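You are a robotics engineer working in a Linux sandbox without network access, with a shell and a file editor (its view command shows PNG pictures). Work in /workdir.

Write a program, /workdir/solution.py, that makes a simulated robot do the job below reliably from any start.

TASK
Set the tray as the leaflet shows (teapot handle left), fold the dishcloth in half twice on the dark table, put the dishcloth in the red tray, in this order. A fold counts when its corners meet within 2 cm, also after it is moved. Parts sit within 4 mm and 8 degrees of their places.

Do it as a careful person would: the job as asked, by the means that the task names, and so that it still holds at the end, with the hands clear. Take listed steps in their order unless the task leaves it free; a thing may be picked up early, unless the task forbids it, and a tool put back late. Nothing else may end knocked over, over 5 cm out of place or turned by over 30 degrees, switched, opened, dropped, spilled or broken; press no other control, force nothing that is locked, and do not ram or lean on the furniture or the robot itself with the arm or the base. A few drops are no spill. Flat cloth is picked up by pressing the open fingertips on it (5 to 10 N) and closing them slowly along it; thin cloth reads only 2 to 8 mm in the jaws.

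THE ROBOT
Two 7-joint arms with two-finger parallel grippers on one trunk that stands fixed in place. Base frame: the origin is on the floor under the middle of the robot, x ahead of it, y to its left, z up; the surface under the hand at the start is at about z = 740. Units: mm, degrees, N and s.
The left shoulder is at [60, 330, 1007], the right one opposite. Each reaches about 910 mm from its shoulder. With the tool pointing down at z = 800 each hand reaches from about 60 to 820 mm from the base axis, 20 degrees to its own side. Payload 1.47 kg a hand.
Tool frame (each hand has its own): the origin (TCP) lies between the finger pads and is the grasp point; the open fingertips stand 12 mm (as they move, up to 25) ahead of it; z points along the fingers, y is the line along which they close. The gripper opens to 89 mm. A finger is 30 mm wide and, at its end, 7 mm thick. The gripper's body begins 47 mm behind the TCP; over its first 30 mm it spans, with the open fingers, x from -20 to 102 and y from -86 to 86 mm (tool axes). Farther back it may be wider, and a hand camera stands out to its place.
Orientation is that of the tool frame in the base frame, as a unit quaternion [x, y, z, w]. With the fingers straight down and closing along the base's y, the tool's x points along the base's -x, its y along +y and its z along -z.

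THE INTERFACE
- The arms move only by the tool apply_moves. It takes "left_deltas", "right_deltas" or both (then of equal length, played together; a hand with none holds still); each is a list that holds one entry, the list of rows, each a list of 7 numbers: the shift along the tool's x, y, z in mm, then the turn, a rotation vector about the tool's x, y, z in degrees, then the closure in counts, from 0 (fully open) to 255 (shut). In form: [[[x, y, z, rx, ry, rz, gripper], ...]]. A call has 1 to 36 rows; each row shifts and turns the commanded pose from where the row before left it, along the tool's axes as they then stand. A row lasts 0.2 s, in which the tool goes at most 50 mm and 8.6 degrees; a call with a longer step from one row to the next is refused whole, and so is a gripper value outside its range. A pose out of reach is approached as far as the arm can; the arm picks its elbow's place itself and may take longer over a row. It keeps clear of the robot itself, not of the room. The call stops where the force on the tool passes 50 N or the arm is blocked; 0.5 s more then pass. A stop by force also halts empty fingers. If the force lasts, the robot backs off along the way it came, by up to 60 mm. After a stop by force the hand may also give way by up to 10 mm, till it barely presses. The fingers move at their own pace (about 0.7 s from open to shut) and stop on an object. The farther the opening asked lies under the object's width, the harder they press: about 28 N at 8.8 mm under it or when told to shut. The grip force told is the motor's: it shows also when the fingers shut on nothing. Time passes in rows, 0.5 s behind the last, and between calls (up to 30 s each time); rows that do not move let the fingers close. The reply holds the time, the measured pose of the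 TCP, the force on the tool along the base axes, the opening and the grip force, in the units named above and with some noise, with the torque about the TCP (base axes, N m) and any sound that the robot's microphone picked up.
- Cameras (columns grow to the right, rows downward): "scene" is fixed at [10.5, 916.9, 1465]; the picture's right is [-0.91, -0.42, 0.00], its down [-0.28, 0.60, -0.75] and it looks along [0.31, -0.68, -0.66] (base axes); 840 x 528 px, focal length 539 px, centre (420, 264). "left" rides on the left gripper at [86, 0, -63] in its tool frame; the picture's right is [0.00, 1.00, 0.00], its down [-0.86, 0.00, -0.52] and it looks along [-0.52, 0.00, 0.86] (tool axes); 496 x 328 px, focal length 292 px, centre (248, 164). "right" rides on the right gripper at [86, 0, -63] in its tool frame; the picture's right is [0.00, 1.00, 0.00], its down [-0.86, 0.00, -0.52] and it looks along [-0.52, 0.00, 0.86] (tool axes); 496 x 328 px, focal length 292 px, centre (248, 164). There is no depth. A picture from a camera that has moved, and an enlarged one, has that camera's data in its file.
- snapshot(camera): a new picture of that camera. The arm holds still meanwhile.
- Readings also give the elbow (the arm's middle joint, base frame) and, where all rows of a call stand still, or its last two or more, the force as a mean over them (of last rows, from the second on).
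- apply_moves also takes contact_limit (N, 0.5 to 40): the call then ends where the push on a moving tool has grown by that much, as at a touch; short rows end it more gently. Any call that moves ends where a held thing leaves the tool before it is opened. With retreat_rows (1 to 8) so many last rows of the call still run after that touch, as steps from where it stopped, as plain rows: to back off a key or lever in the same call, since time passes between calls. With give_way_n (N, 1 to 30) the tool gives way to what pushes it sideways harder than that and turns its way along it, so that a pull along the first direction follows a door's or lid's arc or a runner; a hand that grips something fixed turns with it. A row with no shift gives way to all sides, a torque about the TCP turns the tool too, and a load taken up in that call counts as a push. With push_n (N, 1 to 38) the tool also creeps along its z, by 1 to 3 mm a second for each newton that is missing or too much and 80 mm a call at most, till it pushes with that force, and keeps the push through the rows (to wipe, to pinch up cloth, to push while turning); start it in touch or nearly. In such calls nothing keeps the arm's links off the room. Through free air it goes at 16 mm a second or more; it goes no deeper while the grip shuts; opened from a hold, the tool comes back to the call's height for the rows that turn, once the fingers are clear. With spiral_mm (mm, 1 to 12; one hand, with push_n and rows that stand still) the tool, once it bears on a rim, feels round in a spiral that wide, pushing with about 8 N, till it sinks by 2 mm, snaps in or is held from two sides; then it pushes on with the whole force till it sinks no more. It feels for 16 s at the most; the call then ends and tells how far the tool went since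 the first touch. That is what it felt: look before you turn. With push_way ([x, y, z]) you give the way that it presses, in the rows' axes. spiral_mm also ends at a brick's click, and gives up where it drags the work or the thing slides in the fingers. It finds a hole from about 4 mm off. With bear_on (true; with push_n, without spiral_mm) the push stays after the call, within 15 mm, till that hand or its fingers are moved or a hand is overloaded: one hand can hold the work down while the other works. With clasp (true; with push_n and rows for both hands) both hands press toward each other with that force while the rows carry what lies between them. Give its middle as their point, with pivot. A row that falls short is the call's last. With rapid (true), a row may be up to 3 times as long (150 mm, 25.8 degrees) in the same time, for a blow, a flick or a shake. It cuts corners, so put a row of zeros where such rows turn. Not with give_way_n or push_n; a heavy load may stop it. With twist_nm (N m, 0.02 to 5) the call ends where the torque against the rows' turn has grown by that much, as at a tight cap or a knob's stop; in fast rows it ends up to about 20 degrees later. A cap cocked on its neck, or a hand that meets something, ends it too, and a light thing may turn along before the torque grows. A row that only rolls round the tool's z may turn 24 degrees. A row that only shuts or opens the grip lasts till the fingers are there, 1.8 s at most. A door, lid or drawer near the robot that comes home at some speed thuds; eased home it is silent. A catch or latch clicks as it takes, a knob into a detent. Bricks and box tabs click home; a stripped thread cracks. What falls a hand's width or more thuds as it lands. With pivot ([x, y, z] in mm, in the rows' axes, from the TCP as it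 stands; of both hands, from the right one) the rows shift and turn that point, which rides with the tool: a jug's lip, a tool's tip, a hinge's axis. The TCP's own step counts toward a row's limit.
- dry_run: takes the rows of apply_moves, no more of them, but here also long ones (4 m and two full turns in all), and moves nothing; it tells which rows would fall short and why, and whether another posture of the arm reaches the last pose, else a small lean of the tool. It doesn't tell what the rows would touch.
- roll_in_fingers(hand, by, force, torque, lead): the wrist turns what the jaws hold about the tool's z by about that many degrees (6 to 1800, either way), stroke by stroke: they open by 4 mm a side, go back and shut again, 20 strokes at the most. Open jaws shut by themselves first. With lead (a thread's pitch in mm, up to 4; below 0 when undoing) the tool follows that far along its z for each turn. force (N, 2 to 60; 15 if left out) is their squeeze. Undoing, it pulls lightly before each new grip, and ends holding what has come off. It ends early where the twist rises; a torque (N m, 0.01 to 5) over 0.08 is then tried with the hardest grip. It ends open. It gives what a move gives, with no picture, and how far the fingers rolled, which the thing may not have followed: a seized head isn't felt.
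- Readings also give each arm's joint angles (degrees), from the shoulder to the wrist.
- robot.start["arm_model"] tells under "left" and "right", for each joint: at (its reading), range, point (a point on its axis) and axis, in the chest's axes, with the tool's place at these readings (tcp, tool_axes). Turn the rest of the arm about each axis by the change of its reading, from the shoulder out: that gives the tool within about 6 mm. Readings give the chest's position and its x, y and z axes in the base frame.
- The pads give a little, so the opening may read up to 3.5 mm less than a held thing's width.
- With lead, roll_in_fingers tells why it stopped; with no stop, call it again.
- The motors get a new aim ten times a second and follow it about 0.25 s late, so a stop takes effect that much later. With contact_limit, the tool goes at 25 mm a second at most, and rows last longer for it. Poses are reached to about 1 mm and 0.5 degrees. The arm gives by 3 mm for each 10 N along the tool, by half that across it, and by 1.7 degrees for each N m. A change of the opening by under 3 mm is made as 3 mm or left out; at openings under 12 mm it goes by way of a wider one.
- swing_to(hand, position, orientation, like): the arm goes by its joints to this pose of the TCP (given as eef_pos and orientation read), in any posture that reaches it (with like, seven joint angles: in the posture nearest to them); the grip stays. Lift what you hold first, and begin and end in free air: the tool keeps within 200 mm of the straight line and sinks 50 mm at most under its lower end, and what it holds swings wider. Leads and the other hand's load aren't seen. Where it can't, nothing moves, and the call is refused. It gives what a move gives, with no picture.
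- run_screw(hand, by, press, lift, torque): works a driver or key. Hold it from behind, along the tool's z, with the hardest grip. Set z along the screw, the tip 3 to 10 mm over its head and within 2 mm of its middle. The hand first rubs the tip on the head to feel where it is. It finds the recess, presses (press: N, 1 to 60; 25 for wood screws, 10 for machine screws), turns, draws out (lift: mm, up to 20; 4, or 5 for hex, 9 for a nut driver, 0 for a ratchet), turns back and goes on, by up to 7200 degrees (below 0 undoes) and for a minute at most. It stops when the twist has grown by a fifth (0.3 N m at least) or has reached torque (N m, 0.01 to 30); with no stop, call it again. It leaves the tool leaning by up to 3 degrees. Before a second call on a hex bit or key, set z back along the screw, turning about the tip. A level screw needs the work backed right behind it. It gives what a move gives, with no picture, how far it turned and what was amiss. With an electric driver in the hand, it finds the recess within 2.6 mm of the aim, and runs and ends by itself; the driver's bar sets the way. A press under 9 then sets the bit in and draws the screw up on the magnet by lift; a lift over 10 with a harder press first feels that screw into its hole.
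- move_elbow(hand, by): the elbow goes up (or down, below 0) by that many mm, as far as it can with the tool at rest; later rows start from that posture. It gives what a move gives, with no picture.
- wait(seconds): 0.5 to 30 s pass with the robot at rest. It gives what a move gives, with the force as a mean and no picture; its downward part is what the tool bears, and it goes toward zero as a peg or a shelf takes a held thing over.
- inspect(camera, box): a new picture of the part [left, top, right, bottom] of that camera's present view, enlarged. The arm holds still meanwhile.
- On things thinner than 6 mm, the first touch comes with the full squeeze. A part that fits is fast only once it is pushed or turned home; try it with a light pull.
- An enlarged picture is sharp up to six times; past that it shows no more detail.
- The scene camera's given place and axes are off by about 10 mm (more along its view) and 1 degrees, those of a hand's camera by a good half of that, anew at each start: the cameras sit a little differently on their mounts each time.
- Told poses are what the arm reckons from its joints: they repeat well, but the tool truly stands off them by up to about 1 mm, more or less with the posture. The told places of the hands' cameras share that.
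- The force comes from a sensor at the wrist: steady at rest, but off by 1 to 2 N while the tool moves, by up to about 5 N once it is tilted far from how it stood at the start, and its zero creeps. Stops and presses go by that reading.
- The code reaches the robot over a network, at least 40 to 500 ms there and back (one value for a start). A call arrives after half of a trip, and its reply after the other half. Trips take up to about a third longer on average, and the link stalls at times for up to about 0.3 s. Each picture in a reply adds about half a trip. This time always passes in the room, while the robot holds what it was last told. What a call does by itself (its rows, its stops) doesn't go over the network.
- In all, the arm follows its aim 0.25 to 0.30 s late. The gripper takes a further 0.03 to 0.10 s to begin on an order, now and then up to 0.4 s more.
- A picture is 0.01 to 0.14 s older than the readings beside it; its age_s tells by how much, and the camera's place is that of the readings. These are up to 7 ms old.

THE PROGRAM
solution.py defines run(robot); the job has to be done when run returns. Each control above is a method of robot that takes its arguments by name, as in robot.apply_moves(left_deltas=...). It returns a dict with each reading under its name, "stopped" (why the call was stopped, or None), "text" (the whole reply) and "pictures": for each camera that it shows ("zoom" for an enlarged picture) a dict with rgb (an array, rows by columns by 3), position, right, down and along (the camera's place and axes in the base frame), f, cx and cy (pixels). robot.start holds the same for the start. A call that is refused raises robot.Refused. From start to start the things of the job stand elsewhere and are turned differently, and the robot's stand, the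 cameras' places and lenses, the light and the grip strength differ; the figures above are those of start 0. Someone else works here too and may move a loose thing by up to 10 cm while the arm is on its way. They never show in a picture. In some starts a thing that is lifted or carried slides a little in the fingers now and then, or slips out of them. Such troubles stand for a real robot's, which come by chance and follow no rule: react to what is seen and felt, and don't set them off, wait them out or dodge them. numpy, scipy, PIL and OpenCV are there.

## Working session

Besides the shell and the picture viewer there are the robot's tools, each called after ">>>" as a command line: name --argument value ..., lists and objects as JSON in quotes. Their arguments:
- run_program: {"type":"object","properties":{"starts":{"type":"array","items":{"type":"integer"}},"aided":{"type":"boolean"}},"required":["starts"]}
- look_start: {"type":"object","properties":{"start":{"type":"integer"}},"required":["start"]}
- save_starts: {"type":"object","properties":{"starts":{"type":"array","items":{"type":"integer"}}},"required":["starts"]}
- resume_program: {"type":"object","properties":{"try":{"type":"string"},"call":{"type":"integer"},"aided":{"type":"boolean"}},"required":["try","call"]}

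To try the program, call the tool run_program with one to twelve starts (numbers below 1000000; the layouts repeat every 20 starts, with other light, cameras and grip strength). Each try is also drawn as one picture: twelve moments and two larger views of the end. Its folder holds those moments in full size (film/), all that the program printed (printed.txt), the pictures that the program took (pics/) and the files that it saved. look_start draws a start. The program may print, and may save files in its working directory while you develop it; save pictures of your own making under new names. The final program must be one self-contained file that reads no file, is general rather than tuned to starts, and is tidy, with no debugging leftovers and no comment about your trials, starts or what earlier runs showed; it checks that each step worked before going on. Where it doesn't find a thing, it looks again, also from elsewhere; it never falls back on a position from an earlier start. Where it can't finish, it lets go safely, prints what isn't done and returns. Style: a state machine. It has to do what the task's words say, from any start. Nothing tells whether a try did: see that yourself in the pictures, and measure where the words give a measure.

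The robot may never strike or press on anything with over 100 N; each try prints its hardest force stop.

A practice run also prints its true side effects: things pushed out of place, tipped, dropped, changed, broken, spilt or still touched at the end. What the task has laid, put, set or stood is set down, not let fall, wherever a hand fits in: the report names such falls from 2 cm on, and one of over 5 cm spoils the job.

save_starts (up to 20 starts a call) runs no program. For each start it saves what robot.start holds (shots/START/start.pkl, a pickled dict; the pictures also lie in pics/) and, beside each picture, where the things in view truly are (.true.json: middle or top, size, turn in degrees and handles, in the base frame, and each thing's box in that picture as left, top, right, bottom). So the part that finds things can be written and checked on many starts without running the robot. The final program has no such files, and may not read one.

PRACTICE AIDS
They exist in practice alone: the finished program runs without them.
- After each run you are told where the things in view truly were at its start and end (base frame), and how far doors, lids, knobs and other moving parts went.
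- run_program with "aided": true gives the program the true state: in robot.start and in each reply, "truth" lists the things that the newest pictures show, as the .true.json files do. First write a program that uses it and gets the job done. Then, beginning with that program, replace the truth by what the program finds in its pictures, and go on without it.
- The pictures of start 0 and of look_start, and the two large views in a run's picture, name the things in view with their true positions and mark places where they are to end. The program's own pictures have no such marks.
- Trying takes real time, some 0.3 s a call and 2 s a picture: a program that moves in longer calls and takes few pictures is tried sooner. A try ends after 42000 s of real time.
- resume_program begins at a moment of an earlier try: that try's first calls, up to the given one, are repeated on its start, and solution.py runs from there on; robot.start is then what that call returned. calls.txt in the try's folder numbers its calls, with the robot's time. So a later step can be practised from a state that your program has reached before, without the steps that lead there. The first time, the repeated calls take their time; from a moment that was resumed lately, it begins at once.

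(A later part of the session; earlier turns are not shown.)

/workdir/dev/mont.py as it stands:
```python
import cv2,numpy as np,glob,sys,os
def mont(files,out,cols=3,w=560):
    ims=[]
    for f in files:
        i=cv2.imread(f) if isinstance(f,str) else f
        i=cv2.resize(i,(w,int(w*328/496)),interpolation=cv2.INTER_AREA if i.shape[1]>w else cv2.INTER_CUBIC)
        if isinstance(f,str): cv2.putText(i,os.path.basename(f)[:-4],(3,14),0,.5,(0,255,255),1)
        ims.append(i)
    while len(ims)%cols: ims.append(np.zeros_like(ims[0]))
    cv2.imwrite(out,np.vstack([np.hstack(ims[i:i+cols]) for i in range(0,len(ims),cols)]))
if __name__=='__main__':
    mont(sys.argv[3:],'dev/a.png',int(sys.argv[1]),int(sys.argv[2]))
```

>>> run_program --starts '[2,18,10,9,7,8,11,16]' --aided true

```text
start 2: the program ran to its end; ended at 105 s after 53 calls; force stops 0; side effects: none; picture: runs/017_start2/film.png
truly, at the start (base frame, mm): clay teapot middle [375.0, 211.0, 772.0], turned -2.0 degrees; tea strainer middle [344.0, 62.0, 758.0], turned 84.0 degrees; teapot lid middle [353.0, -33.0, 756.0], turned 116.0 degrees; green tea caddy middle [441.0, 55.0, 775.0], turned 96.0 degrees; caddy lid middle [507.0, -53.0, 750.0], turned 87.0 degrees; tasting cup middle [590.0, 319.0, 765.0], turned 132.0 degrees; tasting cup middle [591.0, 431.0, 765.0], turned -9.0 degrees; tasting cup middle [502.0, 366.0, 765.0], turned 27.0 degrees; tasting cup middle [339.0, 374.0, 765.0], turned -117.0 degrees; dishcloth middle [491.0, -249.0, 741.0], its own corners [[317.0, -104.0, 741.0], [314.0, -377.0, 741.0], [657.0, -386.0, 741.0], [660.0, -113.0, 742.0]], 100% lying open; dark table top [630.0, -100.0, 740.0], turned -90.0 degrees; towel basket top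 [500.0, -500.0, 745.0], turned -90.0 degrees; bamboo tea tray middle [585.0, 125.0, 748.0], turned -90.0 degrees; red tray middle [500.0, -500.0, 755.0], turned -90.0 degrees; tea tray leaflet middle [826.0, 163.0, 873.0], turned -94.0 degrees
truly, at the end (base frame, mm): clay teapot middle [375.0, 211.0, 772.0], turned -2.0 degrees; tea strainer middle [344.0, 62.0, 758.0], turned 84.0 degrees; teapot lid middle [353.0, -33.0, 756.0], turned 116.0 degrees; green tea caddy middle [441.0, 55.0, 775.0], turned 96.0 degrees; caddy lid middle [507.0, -53.0, 750.0], turned 87.0 degrees; tasting cup middle [590.0, 319.0, 765.0], turned 132.0 degrees; tasting cup middle [591.0, 431.0, 765.0], turned -9.0 degrees; tasting cup middle [502.0, 366.0, 765.0], turned 27.0 degrees; tasting cup middle [339.0, 374.0, 765.0], turned -117.0 degrees; dishcloth middle [511.0, -511.0, 752.0], its own corners [[584.0, -439.0, 749.0], [607.0, -462.0, 747.0], [607.0, -457.0, 746.0], [555.0, -444.0, 754.0]], 27% lying open; dark table top [630.0, -100.0, 740.0], turned -90.0 degrees; towel basket top [500.0, -500.0, 745.0], turned -90.0 degrees; red tray middle [500.0, -500.0, 755.0], turned -90.0 degrees

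start 18: the program ran to its end; ended at 106 s after 53 calls; force stops 0; side effects: none; picture: runs/017_start18/film.png
truly, at the start (base frame, mm): clay teapot middle [393.0, 223.0, 772.0], turned -93.0 degrees; tea strainer middle [355.0, 73.0, 758.0], turned 76.0 degrees; teapot lid middle [366.0, -45.0, 756.0], turned 94.0 degrees; green tea caddy middle [455.0, 119.0, 775.0], turned 0.0 degrees; caddy lid middle [442.0, -32.0, 750.0], turned 90.0 degrees; tasting cup middle [500.0, 327.0, 765.0], turned 2.0 degrees; tasting cup middle [337.0, 438.0, 765.0], turned -24.0 degrees; tasting cup middle [567.0, 440.0, 765.0], turned 68.0 degrees; tasting cup middle [484.0, 415.0, 765.0], turned -104.0 degrees; dishcloth middle [469.0, -234.0, 741.0], its own corners [[301.0, -83.0, 741.0], [287.0, -356.0, 741.0], [630.0, -379.0, 741.0], [643.0, -105.0, 742.0]], 100% lying open; dark table top [630.0, -100.0, 740.0], turned -90.0 degrees; towel basket top [500.0, -500.0, 745.0], turned -90.0 degrees; bamboo tea tray middle [585.0, 125.0, 748.0], turned -90.0 degrees; tea tray leaflet middle [824.0, 104.0, 873.0], turned -81.0 degrees; red tray middle [500.0, -500.0, 755.0], turned -90.0 degrees
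truly, at the end (base frame, mm): clay teapot middle [393.0, 223.0, 772.0], turned -93.0 degrees; tea strainer middle [355.0, 73.0, 758.0], turned 76.0 degrees; teapot lid middle [366.0, -45.0, 756.0], turned 94.0 degrees; green tea caddy middle [455.0, 119.0, 775.0], turned 0.0 degrees; caddy lid middle [442.0, -32.0, 750.0], turned 90.0 degrees; tasting cup middle [500.0, 327.0, 765.0], turned 2.0 degrees; tasting cup middle [567.0, 440.0, 765.0], turned 68.0 degrees; tasting cup middle [484.0, 415.0, 765.0], turned -104.0 degrees; dishcloth middle [521.0, -497.0, 755.0], its own corners [[491.0, -407.0, 792.0], [515.0, -400.0, 782.0], [613.0, -446.0, 746.0], [614.0, -456.0, 756.0]], 29% lying open; dark table top [630.0, -100.0, 740.0], turned -90.0 degrees; towel basket top [500.0, -500.0, 745.0], turned -90.0 degrees; red tray middle [500.0, -500.0, 755.0], turned -90.0 degrees; red end cap middle [500.0, 685.0, 753.0], turned 90.0 degrees

start 10: the program ran to its end; ended at 124 s after 58 calls; force stops 0; side effects: none; picture: runs/017_start10/film.png
truly, at the start (base frame, mm): clay teapot middle [274.0, 381.0, 772.0], turned -10.0 degrees; tea strainer middle [231.0, 251.0, 758.0], turned 99.0 degrees; teapot lid middle [244.0, 170.0, 756.0], turned 87.0 degrees; green tea caddy middle [549.0, 506.0, 775.0], turned -78.0 degrees; caddy lid middle [341.0, 224.0, 750.0], turned 95.0 degrees; tasting cup middle [314.0, 514.0, 765.0], turned -79.0 degrees; tasting cup middle [650.0, 605.0, 765.0], turned -61.0 degrees; tasting cup middle [459.0, 543.0, 765.0], turned 46.0 degrees; tasting cup middle [344.0, 623.0, 765.0], turned 60.0 degrees; dishcloth middle [428.0, -33.0, 741.0], its own corners [[243.0, 98.0, 741.0], [261.0, -175.0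, 741.0], [604.0, -158.0, 741.0], [586.0, 115.0, 742.0]], 100% lying open; dark table top [530.0, 100.0, 740.0], turned -90.0 degrees; towel basket top [400.0, -300.0, 745.0], turned -90.0 degrees; bamboo tea tray middle [485.0, 325.0, 748.0], turned -90.0 degrees; tea tray leaflet middle [721.0, 326.0, 873.0], turned -96.0 degrees; red tray middle [400.0, -300.0, 755.0], turned -90.0 degrees
truly, at the end (base frame, mm): clay teapot middle [274.0, 381.0, 772.0], turned -10.0 degrees; tea strainer middle [231.0, 251.0, 758.0], turned 99.0 degrees; teapot lid middle [244.0, 170.0, 756.0], turned 87.0 degrees; green tea caddy middle [549.0, 506.0, 775.0], turned -78.0 degrees; caddy lid middle [341.0, 224.0, 750.0], turned 95.0 degrees; tasting cup middle [314.0, 514.0, 765.0], turned -79.0 degrees; tasting cup middle [650.0, 605.0, 765.0], turned -61.0 degrees; tasting cup middle [459.0, 543.0, 765.0], turned 46.0 degrees; tasting cup middle [344.0, 623.0, 765.0], turned 60.0 degrees; dishcloth middle [383.0, -281.0, 758.0], its own corners [[384.0, -162.0, 760.0], [381.0, -167.0, 753.0], [443.0, -217.0, 746.0], [428.0, -218.0, 761.0]], 29% lying open; dark table top [530.0, 100.0, 740.0], turned -90.0 degrees; towel basket top [400.0, -300.0, 745.0], turned -90.0 degrees; red tray middle [400.0, -300.0, 755.0], turned -90.0 degrees; bamboo tea tray middle [485.0, 325.0, 748.0], turned -90.0 degrees

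start 9: the program ran to its end; ended at 103 s after 53 calls; force stops 0; side effects: none; picture: runs/017_start9/film.png
truly, at the start (base frame, mm): clay teapot middle [340.0, 283.0, 772.0], turned -3.0 degrees; tea strainer middle [321.0, 150.0, 758.0], turned 110.0 degrees; teapot lid middle [314.0, 62.0, 756.0], turned 93.0 degrees; green tea caddy middle [405.0, 152.0, 775.0], turned 87.0 degrees; caddy lid middle [400.0, 66.0, 750.0], turned 94.0 degrees; tasting cup middle [390.0, 400.0, 765.0], turned 94.0 degrees; tasting cup middle [598.0, 442.0, 765.0], turned -101.0 degrees; tasting cup middle [514.0, 423.0, 765.0], turned -13.0 degrees; tasting cup middle [469.0, 545.0, 765.0], turned -31.0 degrees; dishcloth middle [436.0, -135.0, 741.0], its own corners [[254.0, 0.0, 741.0], [266.0, -273.0, 741.0], [609.0, -264.0, 741.0], [597.0, 9.0, 742.0]], 100% lying open; dark table top [580.0, 0.0, 740.0], turned -90.0 degrees; towel basket top [450.0, -400.0, 745.0], turned -90.0 degrees; bamboo tea tray middle [535.0, 225.0, 748.0], turned -90.0 degrees
truly, at the end (base frame, mm): clay teapot middle [340.0, 283.0, 772.0], turned -3.0 degrees; tea strainer middle [321.0, 150.0, 758.0], turned 110.0 degrees; teapot lid middle [314.0, 62.0, 756.0], turned 93.0 degrees; green tea caddy middle [405.0, 152.0, 775.0], turned 87.0 degrees; caddy lid middle [400.0, 66.0, 750.0], turned 94.0 degrees; tasting cup middle [390.0, 400.0, 765.0], turned 94.0 degrees; tasting cup middle [598.0, 442.0, 765.0], turned -101.0 degrees; tasting cup middle [514.0, 423.0, 765.0], turned -13.0 degrees; tasting cup middle [469.0, 545.0, 765.0], turned -31.0 degrees; dishcloth middle [465.0, -408.0, 753.0], its own corners [[543.0, -331.0, 746.0], [519.0, -331.0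, 746.0], [564.0, -372.0, 746.0], [537.0, -346.0, 748.0]], 29% lying open; dark table top [580.0, 0.0, 740.0], turned -90.0 degrees; towel basket top [450.0, -400.0, 745.0], turned -90.0 degrees; red tray middle [450.0, -400.0, 755.0], turned -90.0 degrees; bamboo tea tray middle [535.0, 225.0, 748.0], turned -90.0 degrees

start 7: the program ran to its end; ended at 108 s after 53 calls; force stops 0; side effects: none; picture: runs/017_start7/film.png
truly, at the start (base frame, mm): clay teapot middle [389.0, 343.0, 772.0], turned -6.0 degrees; tea strainer middle [338.0, 209.0, 758.0], turned 98.0 degrees; teapot lid middle [331.0, 126.0, 756.0], turned 94.0 degrees; green tea caddy middle [435.0, 198.0, 775.0], turned 83.0 degrees; caddy lid middle [452.0, 122.0, 750.0], turned 83.0 degrees; tasting cup middle [645.0, 488.0, 765.0], turned 62.0 degrees; tasting cup middle [624.0, 588.0, 765.0], turned 146.0 degrees; tasting cup middle [429.0, 483.0, 765.0], turned -67.0 degrees; tasting cup middle [451.0, 575.0, 765.0], turned -150.0 degrees; dishcloth middle [532.0, -87.0, 741.0], its own corners [[365.0, 66.0, 741.0], [349.0, -206.0, 741.0], [691.0, -233.0, 741.0], [707.0, 41.0, 742.0]], 100% lying open; dark table top [630.0, 50.0, 740.0], turned -90.0 degrees; towel basket top [500.0, -350.0, 745.0], turned -90.0 degrees; bamboo tea tray middle [585.0, 275.0, 748.0], turned -90.0 degrees; red tray middle [500.0, -350.0, 755.0], turned -90.0 degrees
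truly, at the end (base frame, mm): clay teapot middle [389.0, 343.0, 772.0], turned -6.0 degrees; tea strainer middle [338.0, 209.0, 758.0], turned 98.0 degrees; teapot lid middle [331.0, 126.0, 756.0], turned 94.0 degrees; green tea caddy middle [435.0, 198.0, 775.0], turned 83.0 degrees; caddy lid middle [452.0, 122.0, 750.0], turned 83.0 degrees; tasting cup middle [645.0, 488.0, 765.0], turned 62.0 degrees; tasting cup middle [624.0, 588.0, 765.0], turned 146.0 degrees; tasting cup middle [429.0, 483.0, 765.0], turned -67.0 degrees; tasting cup middle [451.0, 575.0, 765.0], turned -150.0 degrees; dishcloth middle [514.0, -357.0, 757.0], its own corners [[488.0, -256.0, 771.0], [541.0, -266.0, 757.0], [520.0, -279.0, 746.0], [574.0, -273.0, 746.0]], 27% lying open; dark table top [630.0, 50.0, 740.0], turned -90.0 degrees; towel basket top [500.0, -350.0, 745.0], turned -90.0 degrees; red tray middle [500.0, -350.0, 755.0], turned -90.0 degrees; bamboo tea tray middle [585.0, 275.0, 748.0], turned -90.0 degrees

start 8: the program ran to its end; ended at 126 s after 53 calls; force stops 0; side effects: none; picture: runs/017_start8/film.png
truly, at the start (base frame, mm): clay teapot middle [324.0, 327.0, 772.0], turned -3.0 degrees; tea strainer middle [302.0, 192.0, 758.0], turned 75.0 degrees; teapot lid middle [299.0, 106.0, 756.0], turned 96.0 degrees; green tea caddy middle [401.0, 210.0, 775.0], turned 91.0 degrees; caddy lid middle [417.0, 93.0, 750.0], turned -84.0 degrees; tasting cup middle [323.0, 465.0, 765.0], turned 72.0 degrees; tasting cup middle [492.0, 542.0, 765.0], turned -27.0 degrees; tasting cup middle [629.0, 555.0, 765.0], turned 134.0 degrees; tasting cup middle [429.0, 456.0, 765.0], turned -8.0 degrees; dishcloth middle [425.0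, -88.0, 741.0], its own corners [[251.0, 57.0, 741.0], [248.0, -217.0, 741.0], [591.0, -227.0, 741.0], [594.0, 47.0, 742.0]], 100% lying open; dark table top [580.0, 50.0, 740.0], turned -90.0 degrees; towel basket top [450.0, -350.0, 745.0], turned -90.0 degrees; bamboo tea tray middle [535.0, 275.0, 748.0], turned -90.0 degrees; tea tray leaflet middle [762.0, 263.0, 873.0], turned -84.0 degrees; red tray middle [450.0, -350.0, 755.0], turned -90.0 degrees
truly, at the end (base frame, mm): clay teapot middle [324.0, 327.0, 772.0], turned -3.0 degrees; tea strainer middle [302.0, 192.0, 758.0], turned 75.0 degrees; teapot lid middle [299.0, 106.0, 756.0], turned 96.0 degrees; green tea caddy middle [401.0, 210.0, 775.0], turned 91.0 degrees; caddy lid middle [417.0, 93.0, 750.0], turned -84.0 degrees; tasting cup middle [323.0, 465.0, 765.0], turned 72.0 degrees; tasting cup middle [492.0, 542.0, 765.0], turned -27.0 degrees; tasting cup middle [629.0, 555.0, 765.0], turned 134.0 degrees; tasting cup middle [429.0, 456.0, 765.0], turned -8.0 degrees; dishcloth middle [461.0, -372.0, 755.0], its own corners [[537.0, -296.0, 748.0], [525.0, -299.0, 747.0], [535.0, -305.0, 746.0], [538.0, -312.0, 753.0]], 26% lying open; dark table top [580.0, 50.0, 740.0], turned -90.0 degrees; towel basket top [450.0, -350.0, 745.0], turned -90.0 degrees; red tray middle [450.0, -350.0, 755.0], turned -90.0 degrees; bamboo tea tray middle [535.0, 275.0, 748.0], turned -90.0 degrees

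start 11: the program ran to its end; ended at 123 s after 58 calls; force stops 0; side effects: none; picture: runs/017_start11/film.png
truly, at the start (base frame, mm): clay teapot middle [415.0, 356.0, 772.0], turned -3.0 degrees; tea strainer middle [331.0, 190.0, 758.0], turned 95.0 degrees; teapot lid middle [345.0, 109.0, 756.0], turned 84.0 degrees; green tea caddy middle [442.0, 223.0, 775.0], turned 100.0 degrees; caddy lid middle [576.0, 94.0, 750.0], turned 160.0 degrees; tasting cup middle [613.0, 477.0, 765.0], turned -10.0 degrees; tasting cup middle [518.0, 539.0, 765.0], turned 152.0 degrees; tasting cup middle [681.0, 586.0, 765.0], turned -40.0 degrees; tasting cup middle [411.0, 516.0, 765.0], turned 85.0 degrees; dishcloth middle [469.0, -90.0, 741.0], its own corners [[296.0, 56.0, 741.0], [292.0, -218.0, 741.0], [634.0, -228.0, 741.0], [638.0, 45.0, 742.0]], 100% lying open; dark table top [630.0, 50.0, 740.0], turned -90.0 degrees; towel basket top [500.0, -350.0, 745.0], turned -90.0 degrees; bamboo tea tray middle [585.0, 275.0, 748.0], turned -90.0 degrees
truly, at the end (base frame, mm): clay teapot middle [415.0, 356.0, 772.0], turned -3.0 degrees; tea strainer middle [331.0, 190.0, 758.0], turned 95.0 degrees; teapot lid middle [345.0, 109.0, 756.0], turned 84.0 degrees; green tea caddy middle [442.0, 223.0, 775.0], turned 100.0 degrees; caddy lid middle [576.0, 94.0, 750.0], turned 160.0 degrees; tasting cup middle [613.0, 477.0, 765.0], turned -10.0 degrees; tasting cup middle [518.0, 539.0, 765.0], turned 152.0 degrees; tasting cup middle [681.0, 586.0, 765.0], turned -40.0 degrees; tasting cup middle [411.0, 516.0, 765.0], turned 85.0 degrees; dishcloth middle [520.0, -369.0, 753.0], its own corners [[600.0, -291.0, 747.0], [596.0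, -293.0, 746.0], [572.0, -324.0, 746.0], [581.0, -304.0, 751.0]], 26% lying open; towel basket top [500.0, -350.0, 745.0], turned -90.0 degrees; red tray middle [500.0, -350.0, 755.0], turned -90.0 degrees; bamboo tea tray middle [585.0, 275.0, 748.0], turned -90.0 degrees

start 16: the program ran to its end; ended at 124 s after 53 calls; force stops 0; side effects: none; picture: runs/017_start16/film.png
truly, at the start (base frame, mm): clay teapot middle [411.0, 280.0, 772.0], turned -1.0 degrees; tea strainer middle [344.0, 159.0, 758.0], turned 100.0 degrees; teapot lid middle [352.0, 78.0, 756.0], turned 87.0 degrees; green tea caddy middle [447.0, 143.0, 775.0], turned 93.0 degrees; caddy lid middle [433.0, 55.0, 750.0], turned 81.0 degrees; tasting cup middle [353.0, 433.0, 765.0], turned 66.0 degrees; tasting cup middle [583.0, 520.0, 765.0], turned -10.0 degrees; tasting cup middle [582.0, 414.0, 765.0], turned -98.0 degrees; tasting cup middle [445.0, 468.0, 765.0], turned -119.0 degrees; dishcloth middle [528.0, -133.0, 741.0], its own corners [[346.0, 1.0, 741.0], [359.0, -272.0, 741.0], [702.0, -261.0, 741.0], [689.0, 12.0, 742.0]], 100% lying open; dark table top [630.0, 0.0, 740.0], turned -90.0 degrees; bamboo tea tray middle [585.0, 225.0, 748.0], turned -90.0 degrees; red tray middle [500.0, -400.0, 755.0], turned -90.0 degrees
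truly, at the end (base frame, mm): clay teapot middle [411.0, 280.0, 772.0], turned -1.0 degrees; tea strainer middle [344.0, 159.0, 758.0], turned 100.0 degrees; teapot lid middle [352.0, 78.0, 756.0], turned 87.0 degrees; green tea caddy middle [447.0, 143.0, 775.0], turned 93.0 degrees; tasting cup middle [353.0, 433.0, 765.0], turned 66.0 degrees; tasting cup middle [583.0, 520.0, 765.0], turned -10.0 degrees; tasting cup middle [582.0, 414.0, 765.0], turned -98.0 degrees; tasting cup middle [445.0, 468.0, 765.0], turned -119.0 degrees; dishcloth middle [506.0, -405.0, 751.0], its own corners [[576.0, -324.0, 749.0], [585.0, -335.0, 746.0], [578.0, -333.0, 746.0], [568.0, -344.0, 753.0]], 26% lying open; dark table top [630.0, 0.0, 740.0], turned -90.0 degrees; towel basket top [500.0, -400.0, 745.0], turned -90.0 degrees; red tray middle [500.0, -400.0, 755.0], turned -90.0 degrees; bamboo tea tray middle [585.0, 225.0, 748.0], turned -90.0 degrees
```

```bash
cd /workdir; for s in 2 18 10 9 7 8 11 16; do cut -c1-150 runs/017_start$s/log.txt | sed '2,3d'; done; python3 dev/mont.py 6 300 $(for s in 2 18 10 9 7 8 11 16; do ls runs/017_start$s/pics/*.png | grep -v 000_ | grep -E "right.png" | sed -n '4p;5p;7p;8p;9p;11p'; done)
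```

```text
START 2 60 0 56 0
fold1 e1 [[-3, -2], [12, -1]] e2 [[-2, -274], [13, -273]] open 0.52 top 760.0
 pinch z [744.4, 742.1] w [4.0, 5.2] [4.0, 4.8]
lifted e1 [[-9, -9], [7, 13]] e2 [[26, -218], [42, -196]] open 0.4 top 793.0
 asym N,F [7, 3]
 laid w [4.0, 4.8] [4.0, 5.7]
fold2 e1 [[-10, 11], [11, 7]] e2 [[15, -10], [36, -14]] open 0.29 top 766.0
 pinch z [742.8] w [3.1] [3.1]
lifted e1 [[-7, 6], [16, 12]] e2 [[16, -10], [39, -4]] open 0.24 top 811.0
 laid w [3.1] [3.1]
tray e1 [[0, -5], [29, 5]] e2 [[23, -23], [52, -13]] open 0.27 top 778.0
START 18 46 0 56 20
fold1 e1 [[-4, 3], [-1, 5]] e2 [[1, -274], [4, -272]] open 0.53 top 758.0
 pinch z [743.7, 742.2] w [5.9, 2.2] [3.3, 2.2]
lifted e1 [[-7, -8], [-5, 22]] e2 [[4, -255], [6, -225]] open 0.45 top 791.0
 asym N,F [13, -1]
 laid w [3.3, 2.2] [3.3, 2.2]
fold2 e1 [[-42, -48], [-115, 60]] e2 [[76, -115], [3, -7]] open 0.31 top 778.0
 pinch z [742.7] w [5.5] [3.3]
lifted e1 [[-48, -37], [-90, 86]] e2 [[43, -120], [1, 3]] open 0.28 top 805.0
 laid w [3.3] [3.3]
tray e1 [[-98, 46], [-123, 49]] e2 [[24, 7], [-1, 10]] open 0.29 top 792.0
START 10 46 1 56 0
fold1 e1 [[-4, 4], [-3, 5]] e2 [[5, -273], [6, -272]] open 0.53 top 758.0
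 pinch z [743.5, 742.6] w [4.8, 5.2] [3.0, 4.8]
lifted e1 [[-8, -15], [1, 18]] e2 [[-4, -222], [5, -189]] open 0.4 top 804.0
 asym N,F [1, -2]
 laid w [3.0, 4.8] [3.0, 5.2]
fold2 e1 [[-4, 0], [-2, 9]] e2 [[-6, -24], [-4, -15]] open 0.27 top 772.0
 pinch z [744.0] w [7.8] [2.2]
lifted e1 [[-15, 28], [9, 17]] e2 [[-3, -4], [21, -15]] open 0.24 top 796.0
 laid w [2.2] [2.2]
tray e1 [[-62, 50], [-44, 56]] e2 [[-3, -5], [15, 1]] open 0.29 top 794.0
START 9 72 0 56 20
fold1 e1 [[-5, 4], [-3, 5]] e2 [[4, -274], [6, -273]] open 0.53 top 758.0
 pinch z [743.6, 741.7] w [5.9, 5.3] [3.7, 3.7]
lifted e1 [[-16, -15], [0, 13]] e2 [[3, -211], [19, -183]] open 0.39 top 803.0
 asym N,F [2, 4]
 laid w [3.7, 3.7] [3.7, 4.0]
fold2 e1 [[-39, 39], [-10, 12]] e2 [[-9, -3], [20, -30]] open 0.28 top 772.0
 pinch z [742.4] w [9.9] [8.1]
lifted e1 [[-40, 33], [-10, 19]] e2 [[-9, -4], [21, -18]] open 0.24 top 808.0
 laid w [8.1] [8.1]
tray e1 [[-45, 41], [6, 15]] e2 [[-24, 0], [27, -26]] open 0.29 top 781.0
START 7 46 0 66 0
fold1 e1 [[-6, 1], [2, 3]] e2 [[0, -274], [8, -272]] open 0.53 top 758.0
 pinch z [743.8, 741.7] w [4.4, 2.4] [2.9, 2.4]
lifted e1 [[-10, -13], [1, 15]] e2 [[2, -250], [13, -222]] open 0.44 top 791.0
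 asym N,F [5, 3]
 laid w [2.9, 2.4] [2.9, 2.4]
fold2 e1 [[-65, -46], [-52, 44]] e2 [[-10, -104], [3, -14]] open 0.3 top 778.0
 pinch z [743.6] w [6.4] [5.3]
lifted e1 [[-65, -44], [-54, 39]] e2 [[5, -100], [16, -17]] open 0.26 top 809.0
 laid w [5.3] [5.3]
tray e1 [[21, 13], [-86, 17]] e2 [[53, -10], [-54, -6]] open 0.27 top 786.0
START 8 60 0 66 20
fold1 e1 [[-2, 4], [-4, 6]] e2 [[5, -273], [3, -271]] open 0.53 top 758.0
 pinch z [743.3, 741.8] w [5.7, 9.1] [5.2, 4.4]
lifted e1 [[-5, 2], [0, 13]] e2 [[-10, -213], [-5, -202]] open 0.4 top 799.0
 asym N,F [-4, -19]
 laid w [5.2, 4.4] [5.2, 4.4]
fold2 e1 [[-5, 14], [2, 12]] e2 [[-16, -3], [-9, -5]] open 0.27 top 767.0
 pinch z [743.6] w [11.7] [9.9]
lifted e1 [[-4, 13], [5, 10]] e2 [[-14, -1], [-5, -4]] open 0.2 top 809.0
 laid w [9.9] [9.9]
tray e1 [[-10, 6], [-1, 16]] e2 [[-12, -3], [-3, 7]] open 0.26 top 779.0
START 11 46 1 56 20
fold1 e1 [[-4, -3], [10, -2]] e2 [[0, -274], [14, -273]] open 0.52 top 761.0
 pinch z [743.6, 741.7] w [3.5, 4.9] [3.5, 4.9]
lifted e1 [[-4, -16], [6, 16]] e2 [[3, -217], [13, -185]] open 0.38 top 808.0
 asym N,F [0, 0]
 laid w [3.5, 4.9] [4.1, 5.1]
fold2 e1 [[-25, 6], [5, 14]] e2 [[-18, -20], [12, -12]] open 0.29 top 764.0
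 pinch z [742.7] w [6.8] [4.1]
lifted e1 [[-25, 9], [13, 13]] e2 [[-19, -18], [19, -14]] open 0.21 top 806.0
 laid w [4.1] [4.1]
tray e1 [[24, 31], [19, 13]] e2 [[-4, -2], [-9, -20]] open 0.26 top 778.0
START 16 72 0 56 0
fold1 e1 [[-4, 2], [-1, 5]] e2 [[4, -274], [7, -271]] open 0.53 top 758.0
 pinch z [744.0, 741.0] w [7.6, 5.0] [3.6, 4.7]
lifted e1 [[-5, 0], [3, 7]] e2 [[5, -193], [13, -186]] open 0.38 top 804.0
 asym N,F [12, 5]
 laid w [3.6, 4.7] [4.0, 5.0]
fold2 e1 [[-2, 12], [-7, 14]] e2 [[5, -14], [0, -12]] open 0.27 top 769.0
 pinch z [743.4] w [4.7] [3.2]
lifted e1 [[-3, 12], [2, 19]] e2 [[8, -12], [13, -5]] open 0.23 top 803.0
 laid w [3.2] [3.2]
tray e1 [[7, -2], [8, 20]] e2 [[9, -11], [10, 11]] open 0.26 top 778.0
```

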